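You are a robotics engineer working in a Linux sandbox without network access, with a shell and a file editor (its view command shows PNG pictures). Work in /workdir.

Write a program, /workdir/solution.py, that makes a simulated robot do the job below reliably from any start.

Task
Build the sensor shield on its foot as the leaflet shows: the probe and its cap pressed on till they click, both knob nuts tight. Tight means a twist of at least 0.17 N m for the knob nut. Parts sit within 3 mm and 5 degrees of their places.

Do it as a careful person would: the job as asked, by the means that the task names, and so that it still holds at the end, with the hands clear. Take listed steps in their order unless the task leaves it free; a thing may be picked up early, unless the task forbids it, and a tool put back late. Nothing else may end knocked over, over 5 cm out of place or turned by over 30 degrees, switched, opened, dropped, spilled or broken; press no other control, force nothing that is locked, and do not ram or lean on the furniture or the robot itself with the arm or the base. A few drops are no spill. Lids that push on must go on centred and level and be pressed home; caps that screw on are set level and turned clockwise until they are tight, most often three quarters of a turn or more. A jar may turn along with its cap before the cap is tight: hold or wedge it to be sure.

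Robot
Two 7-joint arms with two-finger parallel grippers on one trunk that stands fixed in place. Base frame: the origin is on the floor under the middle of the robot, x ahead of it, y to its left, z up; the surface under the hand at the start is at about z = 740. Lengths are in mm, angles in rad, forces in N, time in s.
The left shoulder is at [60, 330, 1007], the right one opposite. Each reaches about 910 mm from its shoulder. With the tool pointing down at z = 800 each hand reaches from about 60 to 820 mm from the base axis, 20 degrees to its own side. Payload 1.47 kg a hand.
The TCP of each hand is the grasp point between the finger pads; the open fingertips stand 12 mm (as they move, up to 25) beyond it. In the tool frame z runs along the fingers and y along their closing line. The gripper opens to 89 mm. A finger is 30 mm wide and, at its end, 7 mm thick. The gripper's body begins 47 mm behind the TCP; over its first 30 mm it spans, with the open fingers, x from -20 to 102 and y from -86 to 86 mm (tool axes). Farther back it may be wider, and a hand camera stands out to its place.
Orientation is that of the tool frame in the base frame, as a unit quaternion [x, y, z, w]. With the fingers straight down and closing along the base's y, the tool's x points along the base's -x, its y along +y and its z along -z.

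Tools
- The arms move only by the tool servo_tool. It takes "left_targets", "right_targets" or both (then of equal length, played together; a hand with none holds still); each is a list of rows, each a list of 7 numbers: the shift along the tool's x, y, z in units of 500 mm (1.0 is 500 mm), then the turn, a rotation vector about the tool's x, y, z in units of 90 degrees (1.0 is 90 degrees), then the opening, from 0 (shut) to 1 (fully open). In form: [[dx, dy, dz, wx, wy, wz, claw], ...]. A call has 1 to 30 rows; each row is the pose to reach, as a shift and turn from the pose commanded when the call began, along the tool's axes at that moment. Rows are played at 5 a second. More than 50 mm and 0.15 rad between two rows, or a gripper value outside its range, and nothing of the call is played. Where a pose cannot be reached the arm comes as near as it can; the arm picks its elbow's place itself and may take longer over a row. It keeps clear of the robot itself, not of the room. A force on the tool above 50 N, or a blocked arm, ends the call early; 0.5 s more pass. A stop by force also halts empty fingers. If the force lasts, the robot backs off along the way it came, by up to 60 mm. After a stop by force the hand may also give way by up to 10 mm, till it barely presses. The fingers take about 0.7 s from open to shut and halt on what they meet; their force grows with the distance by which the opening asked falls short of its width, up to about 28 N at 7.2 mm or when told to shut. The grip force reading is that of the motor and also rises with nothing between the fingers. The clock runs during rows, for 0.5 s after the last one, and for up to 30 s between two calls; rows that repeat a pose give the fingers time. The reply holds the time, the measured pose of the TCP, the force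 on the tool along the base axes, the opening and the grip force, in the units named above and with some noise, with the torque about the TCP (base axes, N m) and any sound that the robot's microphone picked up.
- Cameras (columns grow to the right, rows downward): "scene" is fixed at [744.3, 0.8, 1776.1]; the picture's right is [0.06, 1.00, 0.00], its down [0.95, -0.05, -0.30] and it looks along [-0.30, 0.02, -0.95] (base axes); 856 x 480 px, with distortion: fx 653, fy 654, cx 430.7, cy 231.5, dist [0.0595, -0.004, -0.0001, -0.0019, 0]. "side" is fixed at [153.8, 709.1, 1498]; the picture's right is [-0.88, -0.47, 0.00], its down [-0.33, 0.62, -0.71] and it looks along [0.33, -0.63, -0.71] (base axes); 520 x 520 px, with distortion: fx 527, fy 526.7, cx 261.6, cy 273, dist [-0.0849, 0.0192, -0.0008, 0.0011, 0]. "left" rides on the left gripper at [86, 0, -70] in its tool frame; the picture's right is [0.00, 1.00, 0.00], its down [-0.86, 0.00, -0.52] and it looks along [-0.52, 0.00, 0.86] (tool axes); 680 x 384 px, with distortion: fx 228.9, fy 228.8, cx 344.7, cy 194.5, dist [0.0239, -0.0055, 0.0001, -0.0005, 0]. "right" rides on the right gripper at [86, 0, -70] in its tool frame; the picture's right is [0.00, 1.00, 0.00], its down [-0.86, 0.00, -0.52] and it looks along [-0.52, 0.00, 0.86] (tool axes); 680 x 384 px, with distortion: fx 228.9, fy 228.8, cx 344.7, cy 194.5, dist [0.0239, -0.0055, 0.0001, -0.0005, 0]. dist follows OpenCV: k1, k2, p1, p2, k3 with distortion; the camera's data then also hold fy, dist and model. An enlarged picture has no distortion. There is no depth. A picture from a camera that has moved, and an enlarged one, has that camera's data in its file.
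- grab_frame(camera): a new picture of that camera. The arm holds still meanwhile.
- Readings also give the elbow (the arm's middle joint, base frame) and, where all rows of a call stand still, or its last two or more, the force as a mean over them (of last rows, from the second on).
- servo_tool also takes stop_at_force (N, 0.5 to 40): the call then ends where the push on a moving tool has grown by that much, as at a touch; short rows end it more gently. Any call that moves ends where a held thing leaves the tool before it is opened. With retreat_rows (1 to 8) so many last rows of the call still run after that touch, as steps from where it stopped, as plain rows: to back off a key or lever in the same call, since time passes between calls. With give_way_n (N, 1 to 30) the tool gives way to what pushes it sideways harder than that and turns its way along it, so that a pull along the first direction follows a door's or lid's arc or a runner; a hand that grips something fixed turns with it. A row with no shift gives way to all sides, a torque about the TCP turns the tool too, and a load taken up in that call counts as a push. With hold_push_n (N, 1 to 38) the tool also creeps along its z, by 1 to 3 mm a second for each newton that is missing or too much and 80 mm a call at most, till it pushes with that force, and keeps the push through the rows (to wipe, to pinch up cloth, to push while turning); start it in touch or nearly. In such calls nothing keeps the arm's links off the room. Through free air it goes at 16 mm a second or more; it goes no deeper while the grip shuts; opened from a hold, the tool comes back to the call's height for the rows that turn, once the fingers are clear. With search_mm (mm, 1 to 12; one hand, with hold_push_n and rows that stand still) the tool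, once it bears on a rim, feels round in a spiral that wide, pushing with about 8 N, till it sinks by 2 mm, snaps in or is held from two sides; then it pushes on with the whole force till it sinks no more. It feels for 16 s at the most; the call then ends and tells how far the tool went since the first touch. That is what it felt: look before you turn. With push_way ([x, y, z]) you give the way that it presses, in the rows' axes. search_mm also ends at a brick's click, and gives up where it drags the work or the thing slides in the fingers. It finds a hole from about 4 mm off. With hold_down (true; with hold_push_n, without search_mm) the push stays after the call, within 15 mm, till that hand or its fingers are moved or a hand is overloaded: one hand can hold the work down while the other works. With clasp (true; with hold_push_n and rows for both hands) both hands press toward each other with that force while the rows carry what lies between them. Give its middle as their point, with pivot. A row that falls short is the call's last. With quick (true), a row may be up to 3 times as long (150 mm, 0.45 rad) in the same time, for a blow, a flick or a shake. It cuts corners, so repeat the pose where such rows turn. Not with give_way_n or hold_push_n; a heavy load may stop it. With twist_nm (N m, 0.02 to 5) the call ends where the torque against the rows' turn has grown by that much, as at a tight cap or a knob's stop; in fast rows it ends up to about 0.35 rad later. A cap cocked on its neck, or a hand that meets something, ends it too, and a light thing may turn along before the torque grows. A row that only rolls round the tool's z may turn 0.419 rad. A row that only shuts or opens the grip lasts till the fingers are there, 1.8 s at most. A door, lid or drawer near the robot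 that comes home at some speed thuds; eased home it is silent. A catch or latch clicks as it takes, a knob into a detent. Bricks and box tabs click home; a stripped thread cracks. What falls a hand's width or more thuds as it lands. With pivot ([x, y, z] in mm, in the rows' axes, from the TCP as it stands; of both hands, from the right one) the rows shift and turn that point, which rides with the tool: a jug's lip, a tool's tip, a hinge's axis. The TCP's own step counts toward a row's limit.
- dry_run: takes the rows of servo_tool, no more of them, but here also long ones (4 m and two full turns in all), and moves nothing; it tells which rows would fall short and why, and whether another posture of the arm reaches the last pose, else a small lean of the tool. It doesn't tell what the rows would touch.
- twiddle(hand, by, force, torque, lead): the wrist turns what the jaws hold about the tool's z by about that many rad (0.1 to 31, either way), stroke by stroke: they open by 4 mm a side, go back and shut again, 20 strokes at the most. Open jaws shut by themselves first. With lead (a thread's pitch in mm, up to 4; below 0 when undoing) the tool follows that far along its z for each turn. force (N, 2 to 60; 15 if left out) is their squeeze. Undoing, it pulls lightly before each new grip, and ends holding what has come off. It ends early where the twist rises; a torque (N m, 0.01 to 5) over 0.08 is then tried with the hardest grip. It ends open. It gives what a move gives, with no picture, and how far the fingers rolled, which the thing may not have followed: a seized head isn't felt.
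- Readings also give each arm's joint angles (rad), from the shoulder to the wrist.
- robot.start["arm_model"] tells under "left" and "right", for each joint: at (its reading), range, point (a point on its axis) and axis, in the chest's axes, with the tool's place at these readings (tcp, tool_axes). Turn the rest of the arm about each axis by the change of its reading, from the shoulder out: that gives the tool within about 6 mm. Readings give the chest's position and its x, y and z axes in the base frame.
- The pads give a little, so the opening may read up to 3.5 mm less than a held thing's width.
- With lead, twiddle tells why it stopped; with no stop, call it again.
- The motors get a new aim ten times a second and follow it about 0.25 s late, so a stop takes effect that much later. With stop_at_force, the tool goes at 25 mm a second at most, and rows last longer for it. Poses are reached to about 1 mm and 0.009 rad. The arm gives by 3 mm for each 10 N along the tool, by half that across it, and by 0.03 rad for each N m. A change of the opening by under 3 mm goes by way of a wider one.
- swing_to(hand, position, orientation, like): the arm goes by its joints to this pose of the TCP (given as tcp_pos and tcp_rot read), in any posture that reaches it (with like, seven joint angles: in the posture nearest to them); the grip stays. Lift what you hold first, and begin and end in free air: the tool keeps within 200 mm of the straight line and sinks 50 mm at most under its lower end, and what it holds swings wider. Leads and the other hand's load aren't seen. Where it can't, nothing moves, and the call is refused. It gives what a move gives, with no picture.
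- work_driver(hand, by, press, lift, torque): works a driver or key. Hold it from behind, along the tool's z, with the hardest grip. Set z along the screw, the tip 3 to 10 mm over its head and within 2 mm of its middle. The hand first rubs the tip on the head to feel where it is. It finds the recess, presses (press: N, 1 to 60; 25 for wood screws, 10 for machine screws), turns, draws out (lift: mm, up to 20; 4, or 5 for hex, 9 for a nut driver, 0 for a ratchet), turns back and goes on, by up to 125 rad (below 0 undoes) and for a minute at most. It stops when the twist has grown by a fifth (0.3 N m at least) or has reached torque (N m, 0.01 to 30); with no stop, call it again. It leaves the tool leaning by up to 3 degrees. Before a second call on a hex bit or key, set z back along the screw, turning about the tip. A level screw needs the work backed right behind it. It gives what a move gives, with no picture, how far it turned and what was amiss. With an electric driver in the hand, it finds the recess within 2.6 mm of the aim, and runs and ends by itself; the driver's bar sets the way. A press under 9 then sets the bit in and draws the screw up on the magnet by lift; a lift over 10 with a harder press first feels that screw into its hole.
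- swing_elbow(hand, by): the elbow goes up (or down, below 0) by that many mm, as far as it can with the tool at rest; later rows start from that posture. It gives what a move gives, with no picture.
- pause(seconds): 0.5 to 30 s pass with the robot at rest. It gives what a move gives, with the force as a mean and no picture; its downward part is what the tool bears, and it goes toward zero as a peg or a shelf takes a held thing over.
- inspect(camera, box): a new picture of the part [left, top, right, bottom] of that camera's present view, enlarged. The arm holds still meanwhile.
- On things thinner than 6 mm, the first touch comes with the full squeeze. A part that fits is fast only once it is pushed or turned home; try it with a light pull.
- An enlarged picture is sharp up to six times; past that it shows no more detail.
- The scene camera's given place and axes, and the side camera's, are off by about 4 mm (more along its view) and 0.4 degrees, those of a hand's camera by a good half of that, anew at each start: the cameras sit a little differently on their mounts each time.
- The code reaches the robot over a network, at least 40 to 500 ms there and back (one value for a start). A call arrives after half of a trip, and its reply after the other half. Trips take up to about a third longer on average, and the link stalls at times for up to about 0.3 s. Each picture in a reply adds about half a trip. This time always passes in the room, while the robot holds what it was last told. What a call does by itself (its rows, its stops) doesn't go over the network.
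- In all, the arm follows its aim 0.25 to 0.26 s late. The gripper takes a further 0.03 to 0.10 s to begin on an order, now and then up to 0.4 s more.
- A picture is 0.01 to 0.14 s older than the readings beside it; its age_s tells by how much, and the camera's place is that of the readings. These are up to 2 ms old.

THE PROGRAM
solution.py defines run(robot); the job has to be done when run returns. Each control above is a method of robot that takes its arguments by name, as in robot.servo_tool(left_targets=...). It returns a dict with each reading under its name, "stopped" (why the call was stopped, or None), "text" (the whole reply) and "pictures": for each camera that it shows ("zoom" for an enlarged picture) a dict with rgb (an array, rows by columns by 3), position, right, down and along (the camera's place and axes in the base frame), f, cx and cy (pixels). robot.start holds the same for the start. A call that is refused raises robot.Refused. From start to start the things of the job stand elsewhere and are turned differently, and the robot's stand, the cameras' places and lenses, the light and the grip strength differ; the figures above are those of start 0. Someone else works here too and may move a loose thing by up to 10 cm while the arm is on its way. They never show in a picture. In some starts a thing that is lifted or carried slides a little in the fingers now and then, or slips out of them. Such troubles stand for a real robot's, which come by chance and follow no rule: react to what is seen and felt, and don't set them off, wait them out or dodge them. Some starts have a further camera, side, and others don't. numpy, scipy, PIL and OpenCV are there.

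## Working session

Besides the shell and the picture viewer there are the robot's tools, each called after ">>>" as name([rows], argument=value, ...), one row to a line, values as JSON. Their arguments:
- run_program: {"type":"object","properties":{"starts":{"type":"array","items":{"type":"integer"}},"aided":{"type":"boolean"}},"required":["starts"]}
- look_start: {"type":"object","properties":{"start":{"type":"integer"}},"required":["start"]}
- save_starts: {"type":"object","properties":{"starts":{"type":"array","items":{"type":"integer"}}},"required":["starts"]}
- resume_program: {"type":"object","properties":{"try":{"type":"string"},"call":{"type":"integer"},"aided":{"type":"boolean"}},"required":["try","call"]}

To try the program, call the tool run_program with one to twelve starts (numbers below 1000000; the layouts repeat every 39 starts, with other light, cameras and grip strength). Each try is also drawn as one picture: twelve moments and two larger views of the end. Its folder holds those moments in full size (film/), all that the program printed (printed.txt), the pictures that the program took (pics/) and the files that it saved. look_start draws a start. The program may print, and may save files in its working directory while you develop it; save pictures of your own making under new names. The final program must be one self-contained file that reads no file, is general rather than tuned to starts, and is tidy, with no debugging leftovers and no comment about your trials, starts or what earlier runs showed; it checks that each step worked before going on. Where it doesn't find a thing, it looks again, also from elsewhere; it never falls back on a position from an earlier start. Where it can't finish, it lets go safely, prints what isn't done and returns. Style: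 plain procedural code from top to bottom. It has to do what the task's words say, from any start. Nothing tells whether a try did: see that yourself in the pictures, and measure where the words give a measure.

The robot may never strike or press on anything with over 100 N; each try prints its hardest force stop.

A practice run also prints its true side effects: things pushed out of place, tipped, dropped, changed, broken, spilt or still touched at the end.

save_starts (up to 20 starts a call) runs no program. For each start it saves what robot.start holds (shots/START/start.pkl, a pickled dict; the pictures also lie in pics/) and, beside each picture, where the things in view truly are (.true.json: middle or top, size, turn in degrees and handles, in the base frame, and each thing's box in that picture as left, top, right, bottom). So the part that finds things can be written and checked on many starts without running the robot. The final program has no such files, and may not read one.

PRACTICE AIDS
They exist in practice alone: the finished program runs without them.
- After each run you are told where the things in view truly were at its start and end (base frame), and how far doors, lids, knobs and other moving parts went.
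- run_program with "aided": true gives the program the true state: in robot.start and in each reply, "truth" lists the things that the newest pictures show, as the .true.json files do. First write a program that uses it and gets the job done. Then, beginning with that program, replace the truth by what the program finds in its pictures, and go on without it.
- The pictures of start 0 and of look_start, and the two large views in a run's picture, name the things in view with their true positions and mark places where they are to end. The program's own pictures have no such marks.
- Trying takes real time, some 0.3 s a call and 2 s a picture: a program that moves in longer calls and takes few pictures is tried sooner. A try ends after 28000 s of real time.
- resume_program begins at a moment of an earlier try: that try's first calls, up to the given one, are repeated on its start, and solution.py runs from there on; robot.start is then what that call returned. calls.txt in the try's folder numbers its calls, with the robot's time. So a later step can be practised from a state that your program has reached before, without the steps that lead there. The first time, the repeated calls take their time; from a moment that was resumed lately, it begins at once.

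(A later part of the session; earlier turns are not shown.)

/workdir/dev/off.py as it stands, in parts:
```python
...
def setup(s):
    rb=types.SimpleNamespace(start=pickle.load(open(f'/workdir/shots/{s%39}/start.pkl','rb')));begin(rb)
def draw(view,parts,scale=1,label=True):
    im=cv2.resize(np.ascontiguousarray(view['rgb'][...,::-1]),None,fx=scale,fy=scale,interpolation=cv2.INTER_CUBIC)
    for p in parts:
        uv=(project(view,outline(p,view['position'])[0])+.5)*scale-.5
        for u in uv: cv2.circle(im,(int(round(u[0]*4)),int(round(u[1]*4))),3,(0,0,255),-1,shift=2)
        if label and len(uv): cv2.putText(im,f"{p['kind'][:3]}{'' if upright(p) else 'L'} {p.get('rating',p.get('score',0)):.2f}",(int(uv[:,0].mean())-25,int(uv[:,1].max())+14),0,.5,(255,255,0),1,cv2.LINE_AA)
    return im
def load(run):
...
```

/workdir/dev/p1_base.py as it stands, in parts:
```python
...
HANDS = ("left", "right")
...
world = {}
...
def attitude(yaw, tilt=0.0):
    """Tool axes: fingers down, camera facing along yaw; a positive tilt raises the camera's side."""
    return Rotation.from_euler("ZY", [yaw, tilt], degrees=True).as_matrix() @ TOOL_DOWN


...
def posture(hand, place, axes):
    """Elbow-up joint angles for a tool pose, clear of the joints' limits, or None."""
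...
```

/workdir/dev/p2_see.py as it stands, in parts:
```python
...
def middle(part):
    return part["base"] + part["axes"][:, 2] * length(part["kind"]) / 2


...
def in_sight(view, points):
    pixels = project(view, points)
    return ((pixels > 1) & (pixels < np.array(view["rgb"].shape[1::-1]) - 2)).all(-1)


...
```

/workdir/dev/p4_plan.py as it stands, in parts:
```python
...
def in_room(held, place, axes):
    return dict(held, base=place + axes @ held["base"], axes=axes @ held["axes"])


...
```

```bash
cd /workdir; sed -n 330,560p dev/p5_work.py; cat dev/dbg.py dev/off.py dev/t2.py dev/ed.py dev/mk.sh dev/t_plan.py
```

```text
        check_grip(hand)
        if height_over(hand) < 6 and (push_home(hand, len(world["built"])) or push_home(hand, len(world["built"]))):
            return
        lower(hand, ROD_TOP + MAT_Z + 20 - arm["goal"]["base"][2], 25)
        check_foot(hand, *tool(hand))
        glide(hand, *over_goal(hand, arm["goal"]["entry"] + 12))
    raise Trouble(f"the {arm['held']['kind']} does not click home")


def thread_on(hand):
    """Lower the held part over the rods as far as the hand has room."""
    arm = world[hand]

    def lowest():
        way = way_to_put(arm["held"], dict(arm["goal"], **{"may fall": np.inf}), height_map())
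        return way["put place"][2] - over_goal(hand, 0)[0][2] if way else arm["goal"]["may fall"]

    peck(hand, max(lowest(), arm["goal"]["entry"] - 11), 7, 10)
    for _ in range(3):
        if height_over(hand) > lowest() + 1.5:
            lower(hand, lowest(), 8, 4.0)
    if height_over(hand) > arm["goal"]["may fall"] + 4:
        raise Trouble(f"the {arm['held']['kind']} sticks on the rod")


def twiddle(hand, angle):
    reply = call("twiddle", hand=hand, by=angle, force=15.0, torque=0.07 if angle > 0 else 0.4, lead=float(np.sign(angle)))
    world[hand]["aim"] = reading(hand)
    world[hand]["claw"] = 0.0 if holds(hand) else opening(hand) / FULL_OPENING
    return reply


def tighten(hand):
    """Turn the nut on, pushing so that the foot stays put; gives the turn in rad till the twist rose, or None."""
    slide(hand, width=0)
    check_grip(hand)
    before = tool(hand)[1]
    rows = [[0, 0, 0, 0, 0, max(0, row - 7) * 0.04, 0] for row in range(30)]
    reply = call("servo_tool", **{hand + "_targets": rows}, hold_push_n=12, twist_nm=TIGHT_TWIST)
    world[hand]["aim"] = reading(hand)
    return np.linalg.norm(turn_between(before, tool(hand)[1])) if "torque" in (reply["stopped"] or "") else None


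def screw_on(hand):
    """Set the held nut on its rod and turn it down till it is tight; one that binds or does not take comes off again."""
    arm, rolled = world[hand], 0.0
    peck(hand, arm["goal"]["entry"] - 7, 1.8, 7)
    for _ in range(6):
        reply = twiddle(hand, 22.0)
        rolled += reply.get("fingers rolled", 0.0)
        if "twist" in (reply["stopped"] or "") and rolled > 20:
            if tighten(hand) is not None and (tighten(hand) or np.inf) < 0.45:
                shift_foot(middle(arm["goal"]), tool(hand)[0], 0.0)
                return
        elif reply["stopped"] or rolled > 65:
            break
    for _ in range(4):
        if twiddle(hand, -22.0)["stopped"] or holds(hand):
            break
    raise Trouble("the nut does not come tight")


def set_down(hand):
    check_grip(hand)
    lower(hand, -3, 3)


def let_go(hand):
    """Open the fingers a little and go straight up, clear of everything."""
    arm = world[hand]
    width = (grip_width(arm["held"]) if arm["held"] else opening(hand)) + RELEASE
    slide(hand, width=max(width, opening(hand)), rest=1)
    arm["held"] = arm["goal"] = None
    nudge(hand, UP * max(20.0, 25 - headroom(height_map()[1], hand_points(round(width)), *tool(hand))), step=30)


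def shows_in_place(hand, goal):
    view = look_at(hand, middle(goal), radius(goal["kind"]) + 20)
    seen = fit(view, goal, level_moves(2) + [[0, 0, 2.5, 0, 0, 0]])
    apart = np.linalg.norm(project(view, middle(seen)) - project(view, middle(goal))) * pixel_size(view, middle(goal))
    return seen["score"] > 0.25 and apart < 2.5


def sits_right(hand, goal):
    """Whether a picture, from here or else from further up, shows a part in its place."""
    if shows_in_place(hand, goal):
        return True
    slide(hand, width=FULL_OPENING)
    check_foot(hand, *tool(hand))
    return shows_in_place(hand, world["built"][-1])


def put(hand, goal):
    arm = world[hand]
    arm["goal"] = goal
    if goal["how"] == "rest":
        travel(hand, *over_goal(hand, 15))
    else:
        check_foot(hand, *over_goal(hand, max(goal["entry"], MAT_Z + ROD_TOP - goal["base"][2]) + 20))
        glide(hand, *over_goal(hand, goal["entry"] + 12))
    {"press": press_on, "thread": thread_on, "screw": screw_on, "rest": set_down}[goal["how"]](hand)
    goal = arm["goal"]
    world["parts" if goal["how"] == "rest" else "built"].append(goal)
    let_go(hand)
    if goal["how"] != "rest" and not sits_right(hand, goal):
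        take_stock(survey(overview_and_details))
        if tally(goal["kind"]) > KIT[goal["kind"]]:
            world["built"].pop()
            raise Trouble(f"the {goal['kind']} has fallen off")
        world["unseen"].append(goal["kind"])


def free_hand(hand):
    """Set down what a hand still holds, and lift it clear."""
    if holds(hand):
        part = held_part(hand)
        nudge(hand, UP * max(0.0, MAT_Z + ROD_TOP + 15 - bottom(part)), step=20)
        maps = height_map()
        ways = [way_to_put(world[hand]["held"], goal, maps) for spot in free_spots(part)
                for stand in (True, False) for goal in rests(part["kind"], spot, stand, 30)]
        for way in sorted(filter(None, ways), key=lambda way: way["put cost"]):
            if posture(hand, way["put place"], way["put axes"]) is not None:
                return put(hand, way["goal"])
    if not world[hand]["parked"]:
        let_go(hand)


def do_step(index):
    """Bring one part to its place, by way of a free spot if need be."""
    for _ in range(10):
        name, goals = steps(world["built"][0])[index]
        move = line_up(goals)
        try:
            pick_up(move)
            put(move["hand"], move["goal"])
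            if move["goal"]["how"] != "rest":
                return
        except Trouble as trouble:
            print(f"Trying {name} again: {trouble}.")
            where = tool(move["hand"])[0]
            free_hand(move["hand"])
            search_for(move["part"]["kind"], move["hand"], where)
    raise Trouble(f"{name} does not get to its place")


# ---------------------------------------------------------------- going over what is built

def come_over(index, height, width):
    """Bring a hand, fingers down and across the rods' line, to a height over a part on the foot; gives the hand."""
    place, yaw = world["built"][index]["base"] + height * UP, bearing(world["built"][0]["axes"][:, 0])
    for hand, skew, half in itertools.product(sorted(HANDS, key=lambda hand: world[hand]["parked"]), (0, 30, -30), (0, 180)):
        poses = [(place + rise * UP, attitude(yaw + skew + half - spin)) for rise, spin in ((30, 0), (-25, 0), (-25, 80))]
        if all(posture(hand, *pose) is not None for pose in poses):
            make_way_for(hand)
            check_foot(hand, *poses[0])
            place = world["built"][index]["base"] + height * UP
            glide(hand, place, poses[0][1], width)
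            settle(hand, place, poses[0][1], 0.5)
            return hand
    raise Trouble(f"no hand reaches the {world['built'][index]['kind']}")


def keep_cap_home():
    """If the probe or its cap was heard to pop out, press on the cap with shut fingers till they click again."""
    kinds = [part["kind"] for part in world["built"]]
    if "cap" in kinds and world["clicks"] < 2 and "roof" not in kinds:
        hand = come_over(kinds.index("cap"), length("cap") + fingertip(0) + 8, 0.1)
        nudge(hand, -8 * UP, stop_at_force=4, step=1.5)
        push_home(hand, 2)
        let_go(hand)


def even_up_nuts():
    """Each nut takes load off the other: tighten them in turn till one no longer gives."""
    for index in (-2, -1) * 3:
        hand = come_over(index, GRIPS["nut"][3] + fingertip(GRIPS["nut"][2]) + 20, GRIPS["nut"][2] + 10)
        nudge(hand, -20 * UP, stop_at_force=5)
        world[hand]["held"] = in_tool(world["built"][index], *tool(hand))
        try:
            angle = tighten(hand)
        finally:
            let_go(hand)
        if angle is not None and angle < 0.2:
            return
    raise Trouble("the nuts still give")


def with_retries(action):
    for _ in range(2):
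        try:
            return action()
        except Trouble as trouble:
            print(f"Trying again: {trouble}.")
    return action()


def run(robot):
    begin(robot)
    undone = [name for name, _ in steps(standing("foot", np.zeros(3)))] + ["the last check of the nuts"]
    try:
        with_retries(get_bearings)
        for index in range(len(undone) - 1):
            do_step(index)
            undone.pop(0)
            with_retries(keep_cap_home)
        with_retries(even_up_nuts)
        undone.pop(0)
    except Trouble as trouble:
        print(f"Stopped: {trouble}.")
    try:
        for hand in HANDS:
            free_hand(hand)
            park(hand)
    except Trouble as trouble:
        print(f"While clearing the hands: {trouble}.")
    if world["clicks"] < 2:
        undone.append("the clicks of the probe and its cap")
    for kind in world["unseen"]:
        print(f"A {kind} was put on, but no picture showed it in its place.")
    print("Not done: " + ", ".join(undone) + "." if undone else "The sensor shield is built.")


# ==== development only
import pickle as _pk, time as _tm, traceback as _tb, sys as _sys
_LOG=[];_CK=[];_T0=_tm.time();np.set_printoptions(suppress=True,precision=2,linewidth=200)
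def say(*a):
    with open('o.txt','a') as f: print(*a,file=f)
def _short(s): return s.split('; the commanded')[0].replace('the force on the tool changed by as much as was asked','FORCE').replace('stopped in ','').replace(' (left hand)','').replace(' (right hand)','')
_call=call;_NOW=[0,0];_TR=[None]
def call(control,**k):
    try: r=_call(control,**k)
    except Trouble as e: _NOW[1]+=1;say('   !!',e);raise
    _NOW[0]=r.get('time',_NOW[0]);_NOW[1]+=1;_TR[0]=r.get('truth')
    if control!='inspect' and (r.get('stopped') or r.get('heard') or control in('twiddle','pause') or 'hold_push_n' in k):
        h=k.get('hand') or [x for x in HANDS if x+'_targets' in k or not world[x]['parked'] and control=='pause'][0]
        ex={a:b for a,b in r.items() if not a.startswith(HANDS+('chest','stop')) and a not in('pictures','text','time','truth')}
        f=_sys._getframe(1);ch=[]
        while f and len(ch)<3:
            if f.f_code.co_name not in('g','slide','nudge'): ch.append(f.f_code.co_name)
            f=f.f_back
        say('   >','<'.join(ch),_NOW,tool(h)[0].round(1),'F',r.get(h+'_wrist_force'),'T',r.get(h+'_torque'),'w',opening(h),_short(r.get('stopped') or ''),str(ex).replace('the '+h+' tool went since the first touch','went'))
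    return r
_enlarge=enlarge
def enlarge(hand,box):
    v=_enlarge(hand,box)
    f=_sys._getframe(1)
    while f.f_code.co_name in('look_at','g'): f=f.f_back
    pic={k:x for k,x in v['picture'].items() if k!='rgb'}
    _LOG.append(dict(pic=pic,jpg=cv2.imencode('.jpg',v['rgb'],[1,97])[1],tag=f.f_code.co_name,hand=hand,width=opening(hand),held=world[hand]['held'],time=_NOW[0],call=_NOW[1],
       mount=world[hand]['mount'],bias=world[hand]['bias'],built=list(world.get('built',[])),parts=list(world.get('parts',[])),truth=_TR[0]))
    return v
def _wrap(name,show):
    f=globals()[name]
    def g(*a,**k):
        c0=_NOW[1]
        try: r=f(*a,**k)
        except Trouble as e: say(' TROUBLE in',name,_NOW,e);raise
        _NOW.append(_NOW[1]-c0)
        try: t=show(r,*a,**k)
        except Exception as e: t='show failed '+repr(e)
        del _NOW[2:]
        if t is not None: say(f'{name} t{_NOW[0]:.0f} c{_NOW[1]} v{len(_LOG)-1}',t)
        return r
    globals()[name]=g
def _p(p): return 'None' if not p else f"{p['kind']}{'' if upright(p) else 'L%.0f'%bearing(p['axes'][:,2])} {middle(p).round(1)} {p.get('rating',p.get('score',0)):.2f}"
def _att(a): return f"yaw {bearing(np.cross(a[:,1],UP)):.0f} tilt {np.degrees(np.arctan2(a[2,0],-a[2,2])):.0f}"
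def _keep():
    import copy
    keep={k:copy.deepcopy(x) for k,x in world.items() if k not in('robot','pictures','mat','ground','text','truth')}
    for k in ('mat','ground'):
        if k in world: keep[k]=cv2.imencode('.png',world[k].astype(np.uint16))[1]
    keep['lens']={h:{k:x for k,x in world['pictures'][h].items() if k not in('rgb','edges','materials')} for h in HANDS}
    return keep
def _dump():
    _pk.dump(dict(log=_LOG,world=_keep(),ck=_CK),open('log.pkl','wb'));say('real',round(_tm.time()-_T0),'sim',_NOW)
def _ck(): _CK.append((_NOW[1],_keep()));return f'checkpoint {len(_CK)-1} built {len(world["built"])} real {_tm.time()-_T0:.0f}'
def _miss(h,p,a): return f"{(tool(h)[0]-p).round(1)} {(1000*turn_between(a,tool(h)[1])).round()} n{_NOW[2]}"
_wrap('calibrate',lambda r,h,V,f:f"{h} {len(V)} mount {world[h]['mount']} foot {r['base']} {bearing(r['axes'][:,0]):.2f}")
_wrap('take_stock',lambda r,V:f'{len(world["parts"])}: '+' | '.join(_p(p) for p in sorted(world['parts'],key=lambda p:p['kind'])))
_wrap('get_bearings',lambda r:_ck())
_wrap('do_step',lambda r,g:_ck()+'\n')
_wrap('look_closely',lambda r,m:f"{_p(m['part'])} -> {_p(r)} n{len(world['parts'])}")
_wrap('line_up',lambda m,g:f"{m['hand']} {_p(m['part'])} way {np.array(m['way']).round()} -> {m['goal']['how']} {_att(m['put axes'])} cost {m['total']:.1f}")
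_settle=settle
def settle(h,p,a,w):
    global nudge
    n0=nudge;tr=[(tool(h)[0]-p).round(1)]
    def nudge(*x,**k): r=n0(*x,**k);tr.append((tool(h)[0]-p).round(1));return r
    try: _settle(h,p,a,w)
    finally: nudge=n0
    say('settle',w,(1000*turn_between(a,tool(h)[1])).round(),' '.join(str(t.tolist()).replace(' ','') for t in tr))
_wrap('pick_up',lambda r,m:f"w {opening(m['hand'])} held {world[m['hand']]['held']['base'].round(1)}")
for _n in ('thread_on','press_on','screw_on','set_down','peck'): _wrap(_n,lambda r,h,*a:f"off {(held_part(h)['base']-world[h]['goal']['base']).round(1)} F {world[h+'_wrist_force']} w {opening(h)}")
_wrap('seen_in_hand',lambda r,v,h,s:f" d {(middle(r)-middle(h)).round(1)} rot {np.degrees(turn_between(h['axes'],r['axes'])).round(1)} score {r['score']:.2f} offset {world[v['hand']]['offset']}")
_wrap('shift_foot',lambda r,o,n,a:f" {(n-o)[:2]} {a:.2f} -> {world['built'][0]['base'][:2]} {bearing(world['built'][0]['axes'][:,0]):.1f}")
_wrap('follow_rods',lambda r,v,x:None if r else 'FAILED')
_wrap('sits_right',lambda r,h,g:r)
_wrap('shows_in_place',lambda r,h,g:None if r else 'NOT SEEN')
_wrap('find_tower',lambda r,h:'')
_wrap('tighten',lambda r,h:f"{r} T {world[h+'_torque']} F {world[h+'_wrist_force']} {tool(h)[0]}")
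_wrap('push_home',lambda r,h,c:f"{r} clicks {world['clicks']} F {world[h+'_wrist_force']} z {tool(h)[0]}")
_wrap('come_over',lambda r,i,h,w:f"{r} {i}")
def _recheck():
    global TIGHT_TWIST
    for index in (-1,-2):
        hand=come_over(index,GRIPS["nut"][3]+fingertip(GRIPS["nut"][2])+20,GRIPS["nut"][2]+10)
        nudge(hand,-20*UP,stop_at_force=5)
        world[hand]["held"]=in_tool(world["built"][index],*tool(hand))
        say('RECHECK',tighten(hand))
        if index==-2 and _RECHECK>1:
            for TIGHT_TWIST in (.32,.38,.45,.55,.7):
                let_go(hand);hand=come_over(index,GRIPS["nut"][3]+fingertip(GRIPS["nut"][2])+20,GRIPS["nut"][2]+10)
                nudge(hand,-20*UP,stop_at_force=5);world[hand]["held"]=in_tool(world["built"][index],*tool(hand))
                say('HARDER',TIGHT_TWIST,tighten(hand))
        let_go(hand)
    park(hand)
_run=run;_RES=[];_RECHECK=2
def run(robot):
    try:
        if robot.start['time']<1:
            _run(robot)
            if _RECHECK and len(world['built'])==20: _recheck()
            return
        _NOW[1],W=_pk.load(open(_RES[0]+'/log.pkl','rb'))['ck'][_RES[1]]
        world.update(W,robot=robot);world['mat']=cv2.imdecode(W['mat'],-1)>0;world['ground']=cv2.imdecode(W['ground'],-1).astype(np.float32)
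        world['pictures']={h:dict(W['lens'][h],rgb=np.zeros((384,680,3),np.uint8)) for h in HANDS}
        for h in HANDS: world[h].setdefault('goal',None)
        for p in world['parts']+world['built']: p.setdefault('rating',1.0)
        for i in range(len(world['built'])-1,_RES[2]): do_step(i)
        for h in HANDS: free_hand(h);park(h)
    except Exception: say(_tb.format_exc());print('EXC')
    finally: _dump()
# offline helpers
import pickle,glob,sys,json,types,time,os
for f in sorted(glob.glob('/workdir/dev/p[0-9]_*.py')): exec(compile(open(f).read(),f,'exec'))
sys.path.insert(0,'/workdir/dev');from mont import mont
np.set_printoptions(suppress=True,precision=2,linewidth=170)
def truth(s):
    T={}
    for f in glob.glob(f'/workdir/shots/{s%39}/pics/*.true.json'):
        for t in json.load(open(f))['things']: T[(t['name'],tuple(t['centre']))]=t
    return list(T.values())
def setup(s):
    rb=types.SimpleNamespace(start=pickle.load(open(f'/workdir/shots/{s%39}/start.pkl','rb')));begin(rb)
def draw(view,parts,scale=1,label=True):
    im=cv2.resize(np.ascontiguousarray(view['rgb'][...,::-1]),None,fx=scale,fy=scale,interpolation=cv2.INTER_CUBIC)
    for p in parts:
        uv=(project(view,outline(p,view['position'])[0])+.5)*scale-.5
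        for u in uv: cv2.circle(im,(int(round(u[0]*4)),int(round(u[1]*4))),3,(0,0,255),-1,shift=2)
        if label and len(uv): cv2.putText(im,f"{p['kind'][:3]}{'' if upright(p) else 'L'} {p.get('rating',p.get('score',0)):.2f}",(int(uv[:,0].mean())-25,int(uv[:,1].max())+14),0,.5,(255,255,0),1,cv2.LINE_AA)
    return im
def load(run):
    D=pickle.load(open(run+'/log.pkl','rb'));s=int(run.rstrip('/').split('start')[1]);setup(s)
    for k,x in D['world'].items():
        if k in('mat','ground'): x=cv2.imdecode(x,-1);x=x>0 if k=='mat' else x.astype(np.float32)
        world[k]=x
    V=[]
    for e in D['log']:
        pic=dict(e['pic'],rgb=cv2.imdecode(e['jpg'],1));pic.setdefault('opening',e['width']);pic.pop('edges',None);pic.pop('materials',None)
        v=mounted(e['hand'],pic);v.update({k:e[k] for k in e if k not in('pic','jpg','parts')});v['known']=e['parts'];V.append(v)
    return V
def restore(run,i):
    D=pickle.load(open(run+'/log.pkl','rb'));setup(int(run.split('start')[1]));W=D['ck'][i][1]
    world.update(W);world['mat']=cv2.imdecode(W['mat'],-1)>0;world['ground']=cv2.imdecode(W['ground'],-1).astype(np.float32)
    world['pictures']={h:dict(W['lens'][h],rgb=np.zeros((384,680,3),np.uint8)) for h in HANDS}
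exec(open('/workdir/dev/off.py').read())
ims=[]
for a in sys.argv[1:]:
    run,sel=a.split(':');V=load('runs/'+run)
    for i in map(int,sel.split(',')):
        v=V[i];ps=rods(v['built'][0])
        if v['held']: ps.append(in_room(v['held'],*v['tool']))
        im=draw(v,ps,1,False);cv2.putText(im,f"{i} {v['tag']}",(5,20),0,.7,(0,255,255),2);ims.append(cv2.resize(im,(422,238),interpolation=cv2.INTER_AREA))
ims+=[ims[0]*0]*(-len(ims)%3)
cv2.imwrite('m.png',np.vstack([np.hstack(ims[i:i+3]) for i in range(0,len(ims),3)]))
def edit(name,*pairs):
    p='/workdir/dev/'+name;s=open(p).read()
    for a,b in pairs:
        assert s.count(a)==1,(name,a,s.count(a));s=s.replace(a,b)
    open(p,'w').write(s)
def between(name,a,b):
    s=open('/workdir/dev/'+name).read();i=s.index(a);return s[i:s.index(b,i+1)] if b else s[i:]
#!/bin/bash
cd /workdir; cat dev/p[0-9]_*.py dev/dbg.py "$@" > solution.py; python -c "import solution"
exec(open('/workdir/dev/off.py').read())
def P(p): return f"{p['kind']}{'' if upright(p) else 'L%.0f'%bearing(p['axes'][:,2])} {middle(p)[:2].round()}"
def simulate(verbose):
    world['failed']=set();bad=[];nrel=0;worst=0
    for name,goals in steps(world['built'][0]):
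        for hop in range(5):
            t=time.time();c=[p for p in world['parts'] if p['kind']==goals[0]['kind']];m=next_move(c,goals)
            if not m:
                bad.append((name,[P(p) for p in c]));world['parts']=[p for p in world['parts'] if not c or p is not c[0]];world['built'].append(goals[0]);break
            pa=m['put axes'];worst=max(worst,m['total'])
            if verbose or m['total']>6 or m['goal']['how']=='rest':
                print(f"  {name}: {P(m['part'])} {m['hand']} way {np.array(m['way']).round()} bite {bite(m['held']):.0f} -> {m['goal']['how']} {P(m['goal'])} yaw {bearing(np.cross(pa[:,1],UP)):.0f} tilt {np.degrees(np.arctan2(pa[2,0],-pa[2,2])):.0f} short {m['put place'][2]-tool_pose(m['held'],m['goal'])[0][2]:.0f} cost {m['total']:.1f} {time.time()-t:.1f}s")
            world['parts']=[p for p in world['parts'] if p is not m['part']]
            h=m['hand'];world[h+'_joint angles']=m[h];world[h]['parked']=False;world[HANDS[1-HANDS.index(h)]]['parked']=True
            if m['goal']['how']=='rest': world['parts'].append({k:m['goal'][k] for k in('kind','base','axes')});nrel+=1
            else: world['built'].append(m['goal']);break
    return bad,nrel
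if __name__=='__main__':
  for run in sys.argv[2:]:
    V=load(run);sv=[v for v in V if v['tag']=='overview'][:6];world['built']=world['built'][:1];map_ground(sv);take_stock(sv)
    t=time.time();print(run,len(world['parts']));print(simulate(int(sys.argv[1])),f'{time.time()-t:.0f}s')
```

```bash
cd /workdir; ls runs | tail -14; R=runs/018_start2; awk '/checkpoint 15/{f=1} f' $R/o.txt | cut -c1-260 | head -50; cat $R/printed.txt | head
```

```text
017_start5
017_start7
018_start1
018_start10
018_start11
018_start16
018_start17
018_start18
018_start2
018_start24
018_start37
018_start5
018_start6
018_start7
do_step t723 c495 v108 checkpoint 15 built 16 real 994

look_closely t728 c499 v109 spacerL-6 [ 746.3 -263.7  747. ] 0.52 -> spacerL174 [ 746.7 -263.5  747. ] 0.54 n5
look_closely t738 c503 v110 spacerL174 [ 746.7 -263.5  747. ] 0.54 -> spacerL-6 [ 746.2 -263.1  747. ] 0.41 n5
look_closely t747 c507 v111 spacerL-6 [ 746.2 -263.1  747. ] 0.41 -> spacerL-6 [ 746.7 -263.6  747. ] 0.54 n5
line_up t747 c507 v111 right spacerL-6 [ 746.7 -263.6  747. ] 0.54 way [174.   0.  -4.  10.] -> thread yaw 150 tilt 90 cost 2.6
settle 0.7 [-2. -2.  4.] [-0.6,-0.2,-0.0]
settle 1.0 [-0. -2.  4.] [0.6,0.1,0.4]
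seen_in_hand t752 c511 v112  d [-2.5 -0.1 -0.1] rot [-0. -0.  0.] score 0.49 offset [ 0.28 -1.11  1.45]
pick_up t753 c512 v112 w 13.9 held [-14.8  -0.1  19.6]
shift_foot t759 c515 v113  [-0.09  0.59] -0.04 -> [586.79   2.4 ] 83.9
   !! swing_to was refused: it found no way there; nothing moved
seen_in_hand t772 c524 v114  d [-2.4  0.  -0. ] rot [-0.  -1.2  0. ] score 0.57 offset [ 0.52 -0.65  0.64]
 TROUBLE in peck [772.1, 524] the spacer has shifted too far in the fingers
 TROUBLE in thread_on [772.1, 524] the spacer has shifted too far in the fingers
   > lower<set_down<put [784.6, 529] [489.2 110.6 777. ] F [1.0, 0.1, 0.3] T [0.0, -0.04, 0.03] w 13.1 row 12: FORCE {}
set_down t785 c529 v114 off [ 0.4  0.5 -0.7] F [1.0, 0.1, 0.3] w 13.1
look_closely t801 c538 v116 spacerL1 [484.  109.3 758. ] 0.38 -> spacerL0 [484.7 109.  758. ] 0.55 n5
line_up t801 c538 v116 right spacerL0 [484.7 109.  758. ] 0.55 way [180.   0.   0.  10.] -> thread yaw -90 tilt 90 cost 1.9
settle 0.7 [-0.  2. -2.] [-0.1,0.3,-0.3]
settle 1.0 [ 0.  0. -2.] [-0.2,0.4,0.3]
seen_in_hand t807 c542 v117  d [-0.4 -0.  -0. ] rot [-0.  0.  0.] score 0.63 offset [ 0.43 -1.15  1.4 ]
pick_up t808 c543 v117 w 12.7 held [-8.2 -0.  19.6]
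follow_rods t815 c546 v118 FAILED
follow_rods t821 c548 v119 FAILED
follow_rods t823 c550 v120 FAILED
shift_foot t829 c552 v121  [ 67.8 -88.2] -22.00 -> [654.59 -85.8 ] 61.9
follow_rods t829 c552 v121 FAILED
shift_foot t829 c552 v121  [-67.8  88.2] 22.00 -> [586.79   2.4 ] 83.9
shift_foot t831 c554 v122  [ 20.64 -90.6 ] 42.00 -> [607.43 -88.2 ] 125.9
follow_rods t831 c554 v122 FAILED
shift_foot t831 c554 v122  [-20.64  90.6 ] -42.00 -> [586.79   2.4 ] 83.9
shift_foot t834 c556 v123  [ 35.16 -66.24] 10.00 -> [621.95 -63.84] 93.9
follow_rods t834 c556 v123 FAILED
shift_foot t834 c556 v123  [-35.16  66.24] -10.00 -> [586.79   2.4 ] 83.9
 TROUBLE in find_tower [833.6, 556] the rods are not in sight
   > lower<set_down<put [845.4, 560] [500.6 125.5 777.9] F [0.1, 0.5, 1.2] T [-0.01, 0.0, -0.02] w 12.7 row 14: FORCE {}
set_down t845 c560 v123 off [0.3 0.5 0.4] F [0.1, 0.5, 1.2] w 12.7
look_closely t861 c568 v125 spacerL1 [500.  125.8 758. ] 0.40 -> spacerL0 [500.3 125.5 758. ] 0.53 n5
line_up t861 c568 v125 right spacerL0 [500.3 125.5 758. ] 0.53 way [180.   0.   0.  10.] -> thread yaw -90 tilt 90 cost 1.9
settle 0.7 [-0.  4. -1.] [-0.2,0.4,-0.5]
settle 1.0 [-0.  4. -1.] [-0.4,0.1,0.5]
seen_in_hand t866 c572 v126  d [-0.3 -0.  -0. ] rot [-0.  0.  0.] score 0.55 offset [ 0.13 -1.3   1.34]
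pick_up t867 c573 v126 w 12.9 held [-7.8 -0.  19.7]
follow_rods t874 c576 v127 FAILED
follow_rods t881 c578 v128 FAILED
follow_rods t882 c580 v129 FAILED
shift_foot t888 c582 v130  [ 62.4 -88.2] -22.00 -> [649.19 -85.8 ] 61.9
follow_rods t888 c582 v130 FAILED
shift_foot t888 c582 v130  [-62.4  88.2] 22.00 -> [586.79   2.4 ] 83.9
Trying a spacer of level 3 again: the left hand did not get to [ 581.   20. 1000.].
Trying a spacer of level 5 again: the spacer has shifted too far in the fingers.
Trying a spacer of level 5 again: the rods are not in sight.
Trying a spacer of level 5 again: the rods are not in sight.
Trying a spacer of level 5 again: the rods are not in sight.
Trying a spacer of level 5 again: the rods are not in sight.
Trying a spacer of level 5 again: the rods are not in sight.
Trying a spacer of level 5 again: the rods are not in sight.
Trying a spacer of level 5 again: the rods are not in sight.
Trying a spacer of level 5 again: the rods are not in sight.
```

```bash
cd /workdir; R=runs/018_start37; grep -n "take_stock" $R/o.txt | tail -3 | cut -c1-600; tail -22 $R/o.txt | cut -c1-240; cat $R/printed.txt | head
```

```text
3:take_stock t92 c35 v15 19: cap [547.6  97.  765. ] 0.49 | nut [592.6 -14.2 760. ] 0.55 | nut [ 656.3 -267.5  749. ] 0.54 | probe [530.5  14.8 774.5] 0.31 | ring [684.5 335.9 763. ] 0.46 | ring [684.6 486.1 763. ] 0.46 | ring [534.4 485.9 763. ] 0.45 | ring [534.8 336.4 763. ] 0.44 | roof [679.7   0.6 763.8] 0.47 | spacer [ 438.9 -154.2  748. ] 0.56 | spacer [589.5  57.9 759. ] 0.50 | spacer [438.9  70.1 748. ] 0.51 | spacer [710.4 253.1 759. ] 0.52 | spacer [ 588.8 -237.9  748. ] 0.43 | spacer [533.   57.1 759. ] 0.44 | spacer [537.6 138.2 759. ] 0.41 | spacer [ 724.7 -217.2  759. ] 0.41 | s
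307:take_stock t1150 c659 v133 1: nut [ 656.1 -267.4  749. ] 0.51
309:take_stock t1232 c678 v142 1: nut [ 656.4 -268.3  749. ] 0.53
settle 0.35 [-2.  1.  4.] [-0.9,-0.3,0.8] [0.1,-0.3,0.4] [0.5,0.4,-0.1] [0.0,-0.6,-0.5] [0.0,0.0,0.4]
   > lower<peck<screw_on [916.5, 629] [630.  207.9 897.3] F [-0.5, 0.7, 0.4] T [-0.02, 0.01, -0.02] w 21.5 row 7: FORCE {}
peck t916 c629 v123 off [0.1 0.4 6.3] F [-0.5, 0.7, 0.4] w 21.5
   > twiddle<screw_on<put [984.3, 630] [630.3 208.  894.9] F [0.8, 0.4, -1.0] T [-0.02, 0.0, 0.01] w 32.6  {'fingers rolled': 19.722, 'strokes': 7}
   > twiddle<screw_on<put [1059.7, 631] [630.3 208.5 893.4] F [-0.3, -0.2, -0.5] T [0.03, 0.0, 0.01] w 33.1 the twist at the wrist rose to the torque asked for {'fingers rolled': 18.518, 'strokes': 8}
   > tighten<screw_on<put [1068.8, 633] [630.5 208.4 891.7] F [1.0, 0.2, 0.4] T [0.09, 0.02, -0.15] w 21.2 row 23: the torque grew by the amount asked {}
tighten t1069 c633 v123 0.8975751891493685 T [0.09, 0.02, -0.15] F [1.0, 0.2, 0.4] [630.46 208.39 891.69]
   > tighten<screw_on<put [1072.6, 635] [630.6 208.4 891.6] F [-0.2, 1.7, -0.2] T [-0.09, -0.06, -0.15] w 21.2 row 11: the torque grew by the amount asked {}
tighten t1073 c635 v123 0.04674611561772679 T [-0.09, -0.06, -0.15] F [-0.2, 1.7, -0.2] [630.56 208.39 891.59]
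shift_foot t1073 c635 v123  [0.41 0.61] 0.00 -> [630.51 171.39] 89.9
screw_on t1073 c635 v123 off [0.5 0.6 0.6] F [-0.2, 1.7, -0.2] w 21.2
sits_right t1075 c638 v124 True
do_step t1075 c638 v124 checkpoint 18 built 19 real 1509

look_closely t1084 c642 v125 nut [ 656.3 -267.5  749. ] 0.54 -> nutL-90 [ 656.3 -268.3  749. ] 0.35 n1
take_stock t1150 c659 v133 1: nut [ 656.1 -267.4  749. ] 0.51
look_closely t1165 c663 v134 nut [ 656.1 -267.4  749. ] 0.51 -> nutL-90 [ 656.7 -268.2  749. ] 0.37 n1
take_stock t1232 c678 v142 1: nut [ 656.4 -268.3  749. ] 0.53
look_closely t1252 c682 v143 nut [ 656.4 -268.3  749. ] 0.53 -> nutL-90 [ 656.4 -268.4  749. ] 0.33 n1
 TROUBLE in line_up [1252.0, 682] no nut is found that a hand can take
 TROUBLE in do_step [1252.0, 682] no nut is found that a hand can take
real 1920 sim [1287.4, 685]
Trying a spacer of level 3 again: the spacer is not between the fingers.
Stopped: no nut is found that a hand can take.
Not done: a knob nut, the last check of the nuts.
```

```bash
cd /workdir; python dev/t2.py 018_start2:113,114,115,118,119,121 018_start37:125,134,143; ls runs/018_start2 runs/018_start2/film
```

```text
runs/018_start2:
calls.txt
film
film.png
log.pkl
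o.txt
pics
printed.txt
solution.py

runs/018_start2/film:
00_0s.png
01_61s.png
02_124s.png
03_172s.png
04_241s.png
05_335s.png
06_416s.png
07_577s.png
08_789s.png
09_982s.png
10_1154s.png
11_1331s.png
```

View /workdir/m.png

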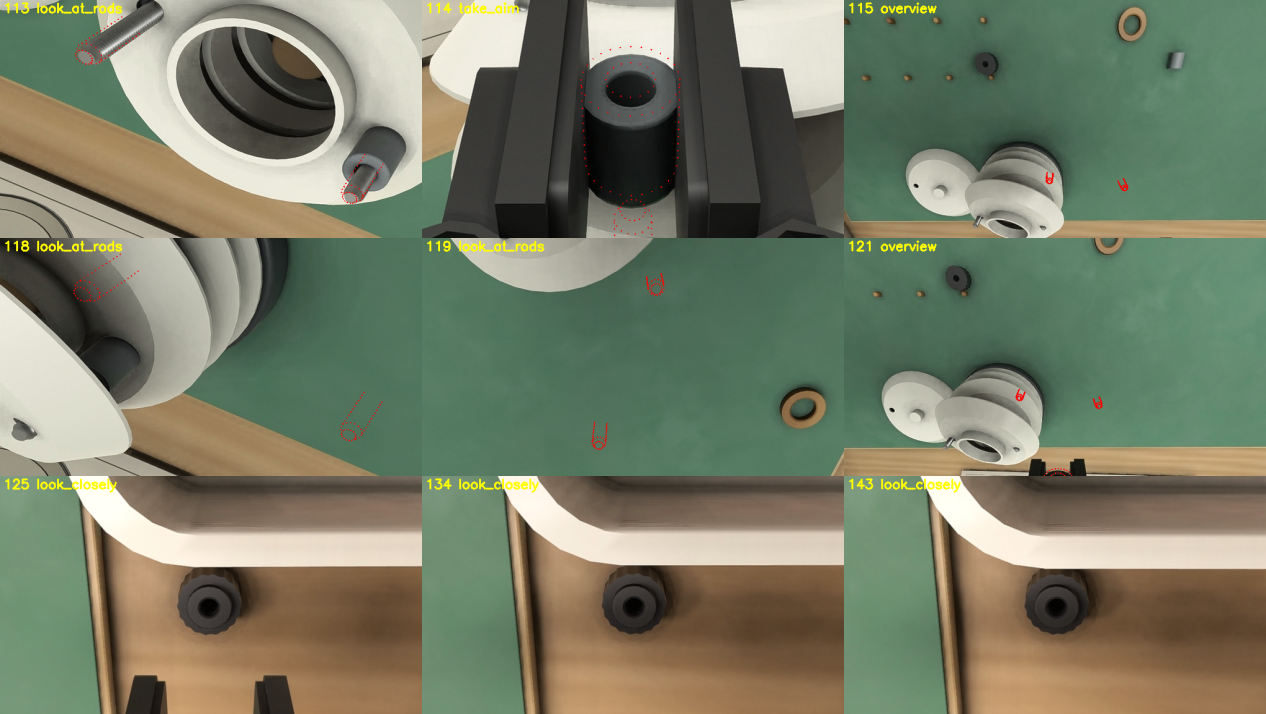

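```bash
cd /workdir; cat dev/t9.py; python - <<'E'
exec(open('/workdir/dev/off.py').read())
setup(0)
for h in HANDS:
    m=world['arm_model'][h]
    print(h);print(np.array(m['range']).T);print(np.array(m['at']));print(np.array(m['point']));print(np.array(m['axis']));print(m['tcp'],m['tool_axes'])
t=time.time()
for i in range(20): posture('left',np.array([550,50,880.]),attitude(100,0))
print((time.time()-t)/20)
E
sed -n 1,12p runs/018_start24/o.txt | cut -c1-900; tail -12 runs/018_start6/o.txt | cut -c1-400
```

```text
exec(open('/workdir/dev/off.py').read())
def links(hand,joints):
    model = world["arm_model"][hand]
    axes, shift = np.eye(3), np.array(world["chest position"])
    points, spins = [], []
    steps = turn(np.array(model["axis"]) * (joints - model["at"])[:, None])
    for point, axis, step in zip(np.array(model["point"]), model["axis"], steps):
        points.append(axes @ point + shift);spins.append(axes @ axis)
        shift = shift + axes @ (point - step @ point);axes = axes @ step
    return np.array(points),np.array(spins)
for run,h,p,y,t,tag in [('018_start17','right',[473,64,863.7],-105,90,'BLOCK'),('018_start17','right',[464,45.8,883.8],-90,90,'BLOCK'),('018_start11','right',[630,-86,865],-90,90,'ok'),('018_start11','left',[630,26,845],90,90,'ok'),
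   ('018_start16','right',[450,-50,776],-90,70,'ok'),('018_start18','right',[500,-60,776],-150,70,'ok'),('016_start14','left',[496,-64,776],120,70,'ok'),('018_start1','right',[560,78,827],-135,90,'BLOCK?')]:
    restore('runs/'+run,0)
    j=posture(h,np.array(p,float),attitude(y,t))
    if j is None: print(run,None);continue
    P,S=links(h,j);print(run,tag,h,j,'elbow',P[3].round(),'wrist',P[5].round(),'ax6',S[5],'ground',world['ground'][cells(P[5])])
left
[[-3.05 -2.02 -3.05 -0.05 -3.05 -1.66 -3.05]
 [ 3.05  2.06  3.05  3.16  3.05  3.11  3.05]]
[ 1.06 -0.35 -0.37  2.01 -0.13  1.46 -2.42]
[[ 60.  330.    0. ]
 [ 60.  330.    0. ]
 [ 10.4 417.8 275.1]
 [ 49.5 387.  292. ]
 [317.7 163.9 331.6]
 [317.7 163.9 331.6]
 [374.7 113.7 234.6]]
[[ 0.    0.   -1.  ]
 [ 0.87  0.49  0.  ]
 [ 0.17 -0.3  -0.94]
 [ 0.65  0.75 -0.12]
 [-0.75  0.66  0.11]
 [ 0.66  0.75  0.  ]
 [ 0.   -0.    1.  ]]
[374.7, 113.7, 84.8] [[-1.0, -0.0004, 0.0], [-0.0004, 1.0, 0.0001], [0.0, 0.0001, -1.0]]
right
[[-3.05 -2.02 -3.05 -0.05 -3.05 -1.66 -3.05]
 [ 3.05  2.06  3.05  3.16  3.05  3.11  3.05]]
[ 1.52 -0.34 -0.9   1.96 -0.27  1.4  -2.45]
[[  60.  -330.     0. ]
 [  60.  -330.     0. ]
 [  54.8 -427.   276.4]
 [  97.7 -398.6  287.2]
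 [ 381.1 -191.8  301.6]
 [ 381.1 -191.8  301.6]
 [ 439.9 -143.5  204.7]]
[[ 0.    0.    1.  ]
 [-1.    0.05  0.  ]
 [-0.02 -0.33  0.94]
 [-0.58  0.77  0.26]
 [ 0.76  0.63 -0.17]
 [-0.64  0.77 -0.  ]
 [ 0.    0.   -1.  ]]
[440.2, -143.5, 54.9] [[-1.0, 0.0004, -0.0018], [0.0004, 1.0, 0.0001], [0.0018, 0.0001, -1.0]]
0.0028025150299072266
calibrate t61 c26 v11 left 6 mount [0.83 0.29 3.77 0.42 2.61 1.76] foot [529.05  70.17 751.36] 89.97
calibrate t87 c39 v17 right 6 mount [ 2.77 -0.22  0.61  0.33  0.1  -0.58] foot [530.51  69.51 750.24] 89.98
take_stock t87 c39 v17 19: cap [356.9 -93.3 765. ] 0.54 | nut [ 706.5 -173.7  749. ] 0.54 | nutL-41 [ 371.  -346.9  751.4] 0.28 | probeL178 [324.5 -17.  748. ] 0.24 | ring [584.2 385.2 763. ] 0.49 | ring [584.2 234.9 763. ] 0.49 | ring [434.  235.6 763. ] 0.46 | ring [434.  384.9 763. ] 0.39 | roof [ 578.9 -100.1  763.8] 0.47 | spacer [ 488.8 -102.8  759. ] 0.58 | spacer [ 323.8 -145.3  748. ] 0.57 | spacer [487.9 -66.8 759. ] 0.55 | spacer [ 333.1 -238.9  748. ] 0.52 | spacer [ 501.  -320.9  759. ] 0.49 | spacer [ 435.9 -111.1  759. ] 0.48 | spacer [ 383.9 -149.1  759. ] 0.47 | spacer [ 321. -276.  748.] 0.42 | spacer [ 336. -203.  748.] 0.37 | spacerL85 [ 640.3 -338.8  747. ] 0.26
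get_bearings t87 c39 v17 checkpoint 0 built 1 real 230
look_closely t113 c41 v18 probeL178 [324.5 -17.  748. ] 0.24 -> probeL176 [324.5 -16.6 748. ] 0.40 n19
line_up t113 c41 v18 right probeL176 [324.5 -16.6 748. ] 0.40 way [356. -10. -16.  10.] -> press yaw -165 tilt 80 cost 4.5
settle 0.7 [ 2.  4. -2.] [0.6,0.2,0.5]
settle 1.0 [ 2.  4. -2.] [-0.0,0.2,0.2]
seen_in_hand t119 c45 v19  d [-0.9 -0.1  0.1] rot [ 0. -0. -0.] score 0.49 offset [-0.52  0.05  0.76]
pick_up t121 c46 v19 w 16.2 held [-24.4  -0.1  24.8]
   !! swing_to was refused: it found no way there; nothing moved
shift_foot t133 c54 v20  [0.16 0.09] -0.05 -> [529.21  70.26] 89.9
settle 0.35 [0. 7. 1.] [-0.3,-0.5,0.7] [-0.1,0.5,-0.2] [0.6,-0.8,-0.2] [-0.2,0.7,-0.3] [-0.1,0.6,-0.5] [-0.4,-0.6,0.8] [-0.5,-0.7,-0.3] [0.6,0.3,0.3] [0.6,0.3,0.3]
peck t619 c469 v99 off [ 0.2  0.2 17. ] F [-0.1, 0.1, -0.2] w 14.2
thread_on t621 c470 v99 off [ 0.3 -0.   2.2] F [-0.6, 0.1, -0.3] w 14.2
sits_right t623 c473 v100 True
do_step t623 c473 v100 checkpoint 15 built 16 real 882

take_stock t669 c491 v109 4: nut [387.2 -74.7 760. ] 0.55 | nut [596.2 -28.7 760. ] 0.52 | roof [500.3 -36.8 763.8] 0.47 | spacerL55 [ 289.4 -143.6  747. ] 0.37
take_stock t730 c507 v117 4: nut [596.6 -28.5 760. ] 0.56 | nut [387.  -73.9 760. ] 0.54 | roof [500.5 -36.4 763.8] 0.54 | spacerL54 [ 288.7 -142.8  747. ] 0.43
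look_closely t741 c510 v118 spacerL54 [ 288.7 -142.8  747. ] 0.43 -> spacerL54 [ 289.3 -142.8  747. ] 0.55 n4
 TROUBLE in line_up [741.0, 510] no spacer is found that a hand can take
 TROUBLE in do_step [741.0, 510] no spacer is found that a hand can take
real 1112 sim [767.1, 513]
```

```bash
cd /workdir; grep -n "look_closely.*spacerL\(8\|9\|-9\)\|TROUBLE" runs/018_start24/o.txt | cut -c1-200 | tail -5; grep -n "look_closely.*nutL\|TROUBLE\|line_up.*nut\|pick_up" runs/018_start17/o.txt | tail -32 | cut -c1-200; python - <<'E'
exec(open('/workdir/dev/off.py').read())
V=load('runs/018_start24');print([(i,v['tag']) for i,v in enumerate(V)][-20:])
E
```

```text
233: TROUBLE in line_up [843.3, 493] no spacer is found that a hand can take
234: TROUBLE in do_step [843.3, 493] no spacer is found that a hand can take
358:look_closely t1314 c806 v156 nutL-13 [ 511.6 -308.8  751.4] 0.30 -> None n1
359:look_closely t1347 c813 v160 nutL-13 [ 511.5 -308.5  751.4] 0.31 -> None n1
360:look_closely t1378 c819 v163 nutL-13 [ 511.7 -308.5  751.4] 0.33 -> None n1
361:look_closely t1407 c825 v166 nutL-14 [ 511.7 -308.3  751.4] 0.31 -> nutL-13 [ 509.6 -308.3  751.4] 0.30 n1
362:line_up t1407 c825 v166 right nutL-13 [ 509.6 -308.3  751.4] 0.30 way [-13.   0.  -4.  10.] -> rest yaw -0 tilt 0 cost 3.1
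366: TROUBLE in pick_up [1413.3, 830] the nut is not between the fingers
367:look_closely t1443 c839 v170 nutL-15 [ 510.8 -310.6  751.4] 0.30 -> nutL-15 [ 508.3 -309.9  751.4] 0.31 n1
368:line_up t1443 c839 v170 right nutL-15 [ 508.3 -309.9  751.4] 0.31 way [-15.   0.  -4.  10.] -> rest yaw 0 tilt 0 cost 3.1
372: TROUBLE in pick_up [1450.3, 845] the nut is not between the fingers
373:look_closely t1479 c853 v174 nutL-18 [ 509.4 -312.7  751.4] 0.31 -> nutL161 [ 510.4 -312.9  751.4] 0.26 n1
374:line_up t1479 c853 v174 right nutL161 [ 510.4 -312.9  751.4] 0.26 way [341. -10.  -6.  10.] -> rest yaw -0 tilt -10 cost 2.7
378: TROUBLE in pick_up [1485.4, 858] the nut is not between the fingers
379:look_closely t1518 c869 v179 nutL-21 [ 508.1 -314.6  751.4] 0.32 -> None n1
380:look_closely t1535 c877 v182 nutL164 [ 510.8 -315.7  751.4] 0.30 -> nutL-19 [ 505.4 -313.3  751.4] 0.29 n1
381:look_closely t1564 c882 v183 nutL-19 [ 505.4 -313.3  751.4] 0.29 -> nutL158 [ 508.9 -315.2  751.4] 0.23 n1
382:line_up t1564 c882 v183 right nutL158 [ 508.9 -315.2  751.4] 0.23 way [338. -10.   0.  10.] -> rest yaw 0 tilt -10 cost 3.7
386: TROUBLE in pick_up [1574.8, 890] the nut is not between the fingers
387:look_closely t1606 c899 v187 nutL-23 [ 506.4 -316.2  751.4] 0.31 -> nutL155 [ 507.4 -316.7  751.4] 0.27 n1
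388:line_up t1606 c899 v187 right nutL155 [ 507.4 -316.7  751.4] 0.27 way [335. -10.   0.  10.] -> rest yaw -0 tilt -10 cost 3.2
392: TROUBLE in pick_up [1617.3, 907] the nut is not between the fingers
393:look_closely t1648 c916 v191 nutL-28 [ 506.2 -318.1  751.4] 0.29 -> nutL-27 [ 504.1 -317.3  751.4] 0.25 n1
394:line_up t1648 c916 v191 right nutL-27 [ 504.1 -317.3  751.4] 0.25 way [-27. -10.  -6.  10.] -> rest yaw 0 tilt -10 cost 2.6
398: TROUBLE in pick_up [1657.2, 925] the nut is not between the fingers
399:look_closely t1673 c935 v195 nutL155 [ 505.5 -319.1  751.4] 0.31 -> None n1
400:look_closely t1702 c942 v198 nutL-30 [ 504.3 -318.5  751.4] 0.31 -> nutL-117 [ 506.2 -317.4  751.4] 0.26 n1
401:line_up t1702 c942 v198 right nutL-117 [ 506.2 -317.4  751.4] 0.26 way [-27. -10.  -6.  10.] -> rest yaw -30 tilt -10 cost 4.9
405:pick_up t1709 c948 v199 w 17.8 held [-2.1  9.6 18.4]
408:look_closely t1726 c958 v200 nutL-120 [ 450.  -175.   762.4] 1.00 -> nutL-120 [ 449.7 -176.   762.4] 0.32 n1
409:line_up t1726 c958 v200 right nutL-120 [ 449.7 -176.   762.4] 0.32 way [-120.   60.    2.   10.] -> rest yaw -120 tilt -30 cost 6.6
413:pick_up t1733 c963 v201 w 21.3 held [-0.4  0.  32.8]
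417:line_up t1746 c972 v202 right nut [ 449.7 -174.1  760. ] 0.50 way [165   0   0  10] -> screw yaw 165 tilt -0 cost 1.9
421:pick_up t1754 c979 v203 w 22.7 held [-1.2 -0.1 32.5]
[(97, 'take_aim'), (98, 'shows_in_place'), (99, 'overview'), (100, 'overview_and_details'), (101, 'overview'), (102, 'overview_and_details'), (103, 'overview'), (104, 'overview'), (105, 'overview_and_details'), (106, 'overview'), (107, 'overview'), (108, 'overview'), (109, 'overview_and_details'), (110, 'overview_and_details'), (111, 'overview'), (112, 'overview_and_details'), (113, 'overview'), (114, 'overview'), (115, 'overview'), (116, 'overview')]
```

```bash
cd /workdir; cat > dev/t10.py <<'E'
# montage with known loose parts drawn
exec(open('/workdir/dev/off.py').read())
ims=[]
for a in sys.argv[1:]:
    run,sel=a.split(':');V=load('runs/'+run)
    for i in map(int,sel.split(',')):
        v=V[i];ps=[p for p in v['known'] if in_sight(v,middle(p)[None])[0]]
        if v['held']: ps.append(in_room(v['held'],*v['tool']))
        im=draw(v,ps,1,True);cv2.putText(im,f"{run[4:]} {i} {v['tag']}",(5,20),0,.7,(0,255,255),2);ims.append(cv2.resize(im,(422,238),interpolation=cv2.INTER_AREA))
ims+=[ims[0]*0]*(-len(ims)%3)
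cv2.imwrite('m.png',np.vstack([np.hstack(ims[i:i+3]) for i in range(0,len(ims),3)]))
E
python dev/t10.py 018_start24:99,100,101 018_start6:118 018_start17:156,166,167,170,171,198,199,200
```

```text
(no output)
```

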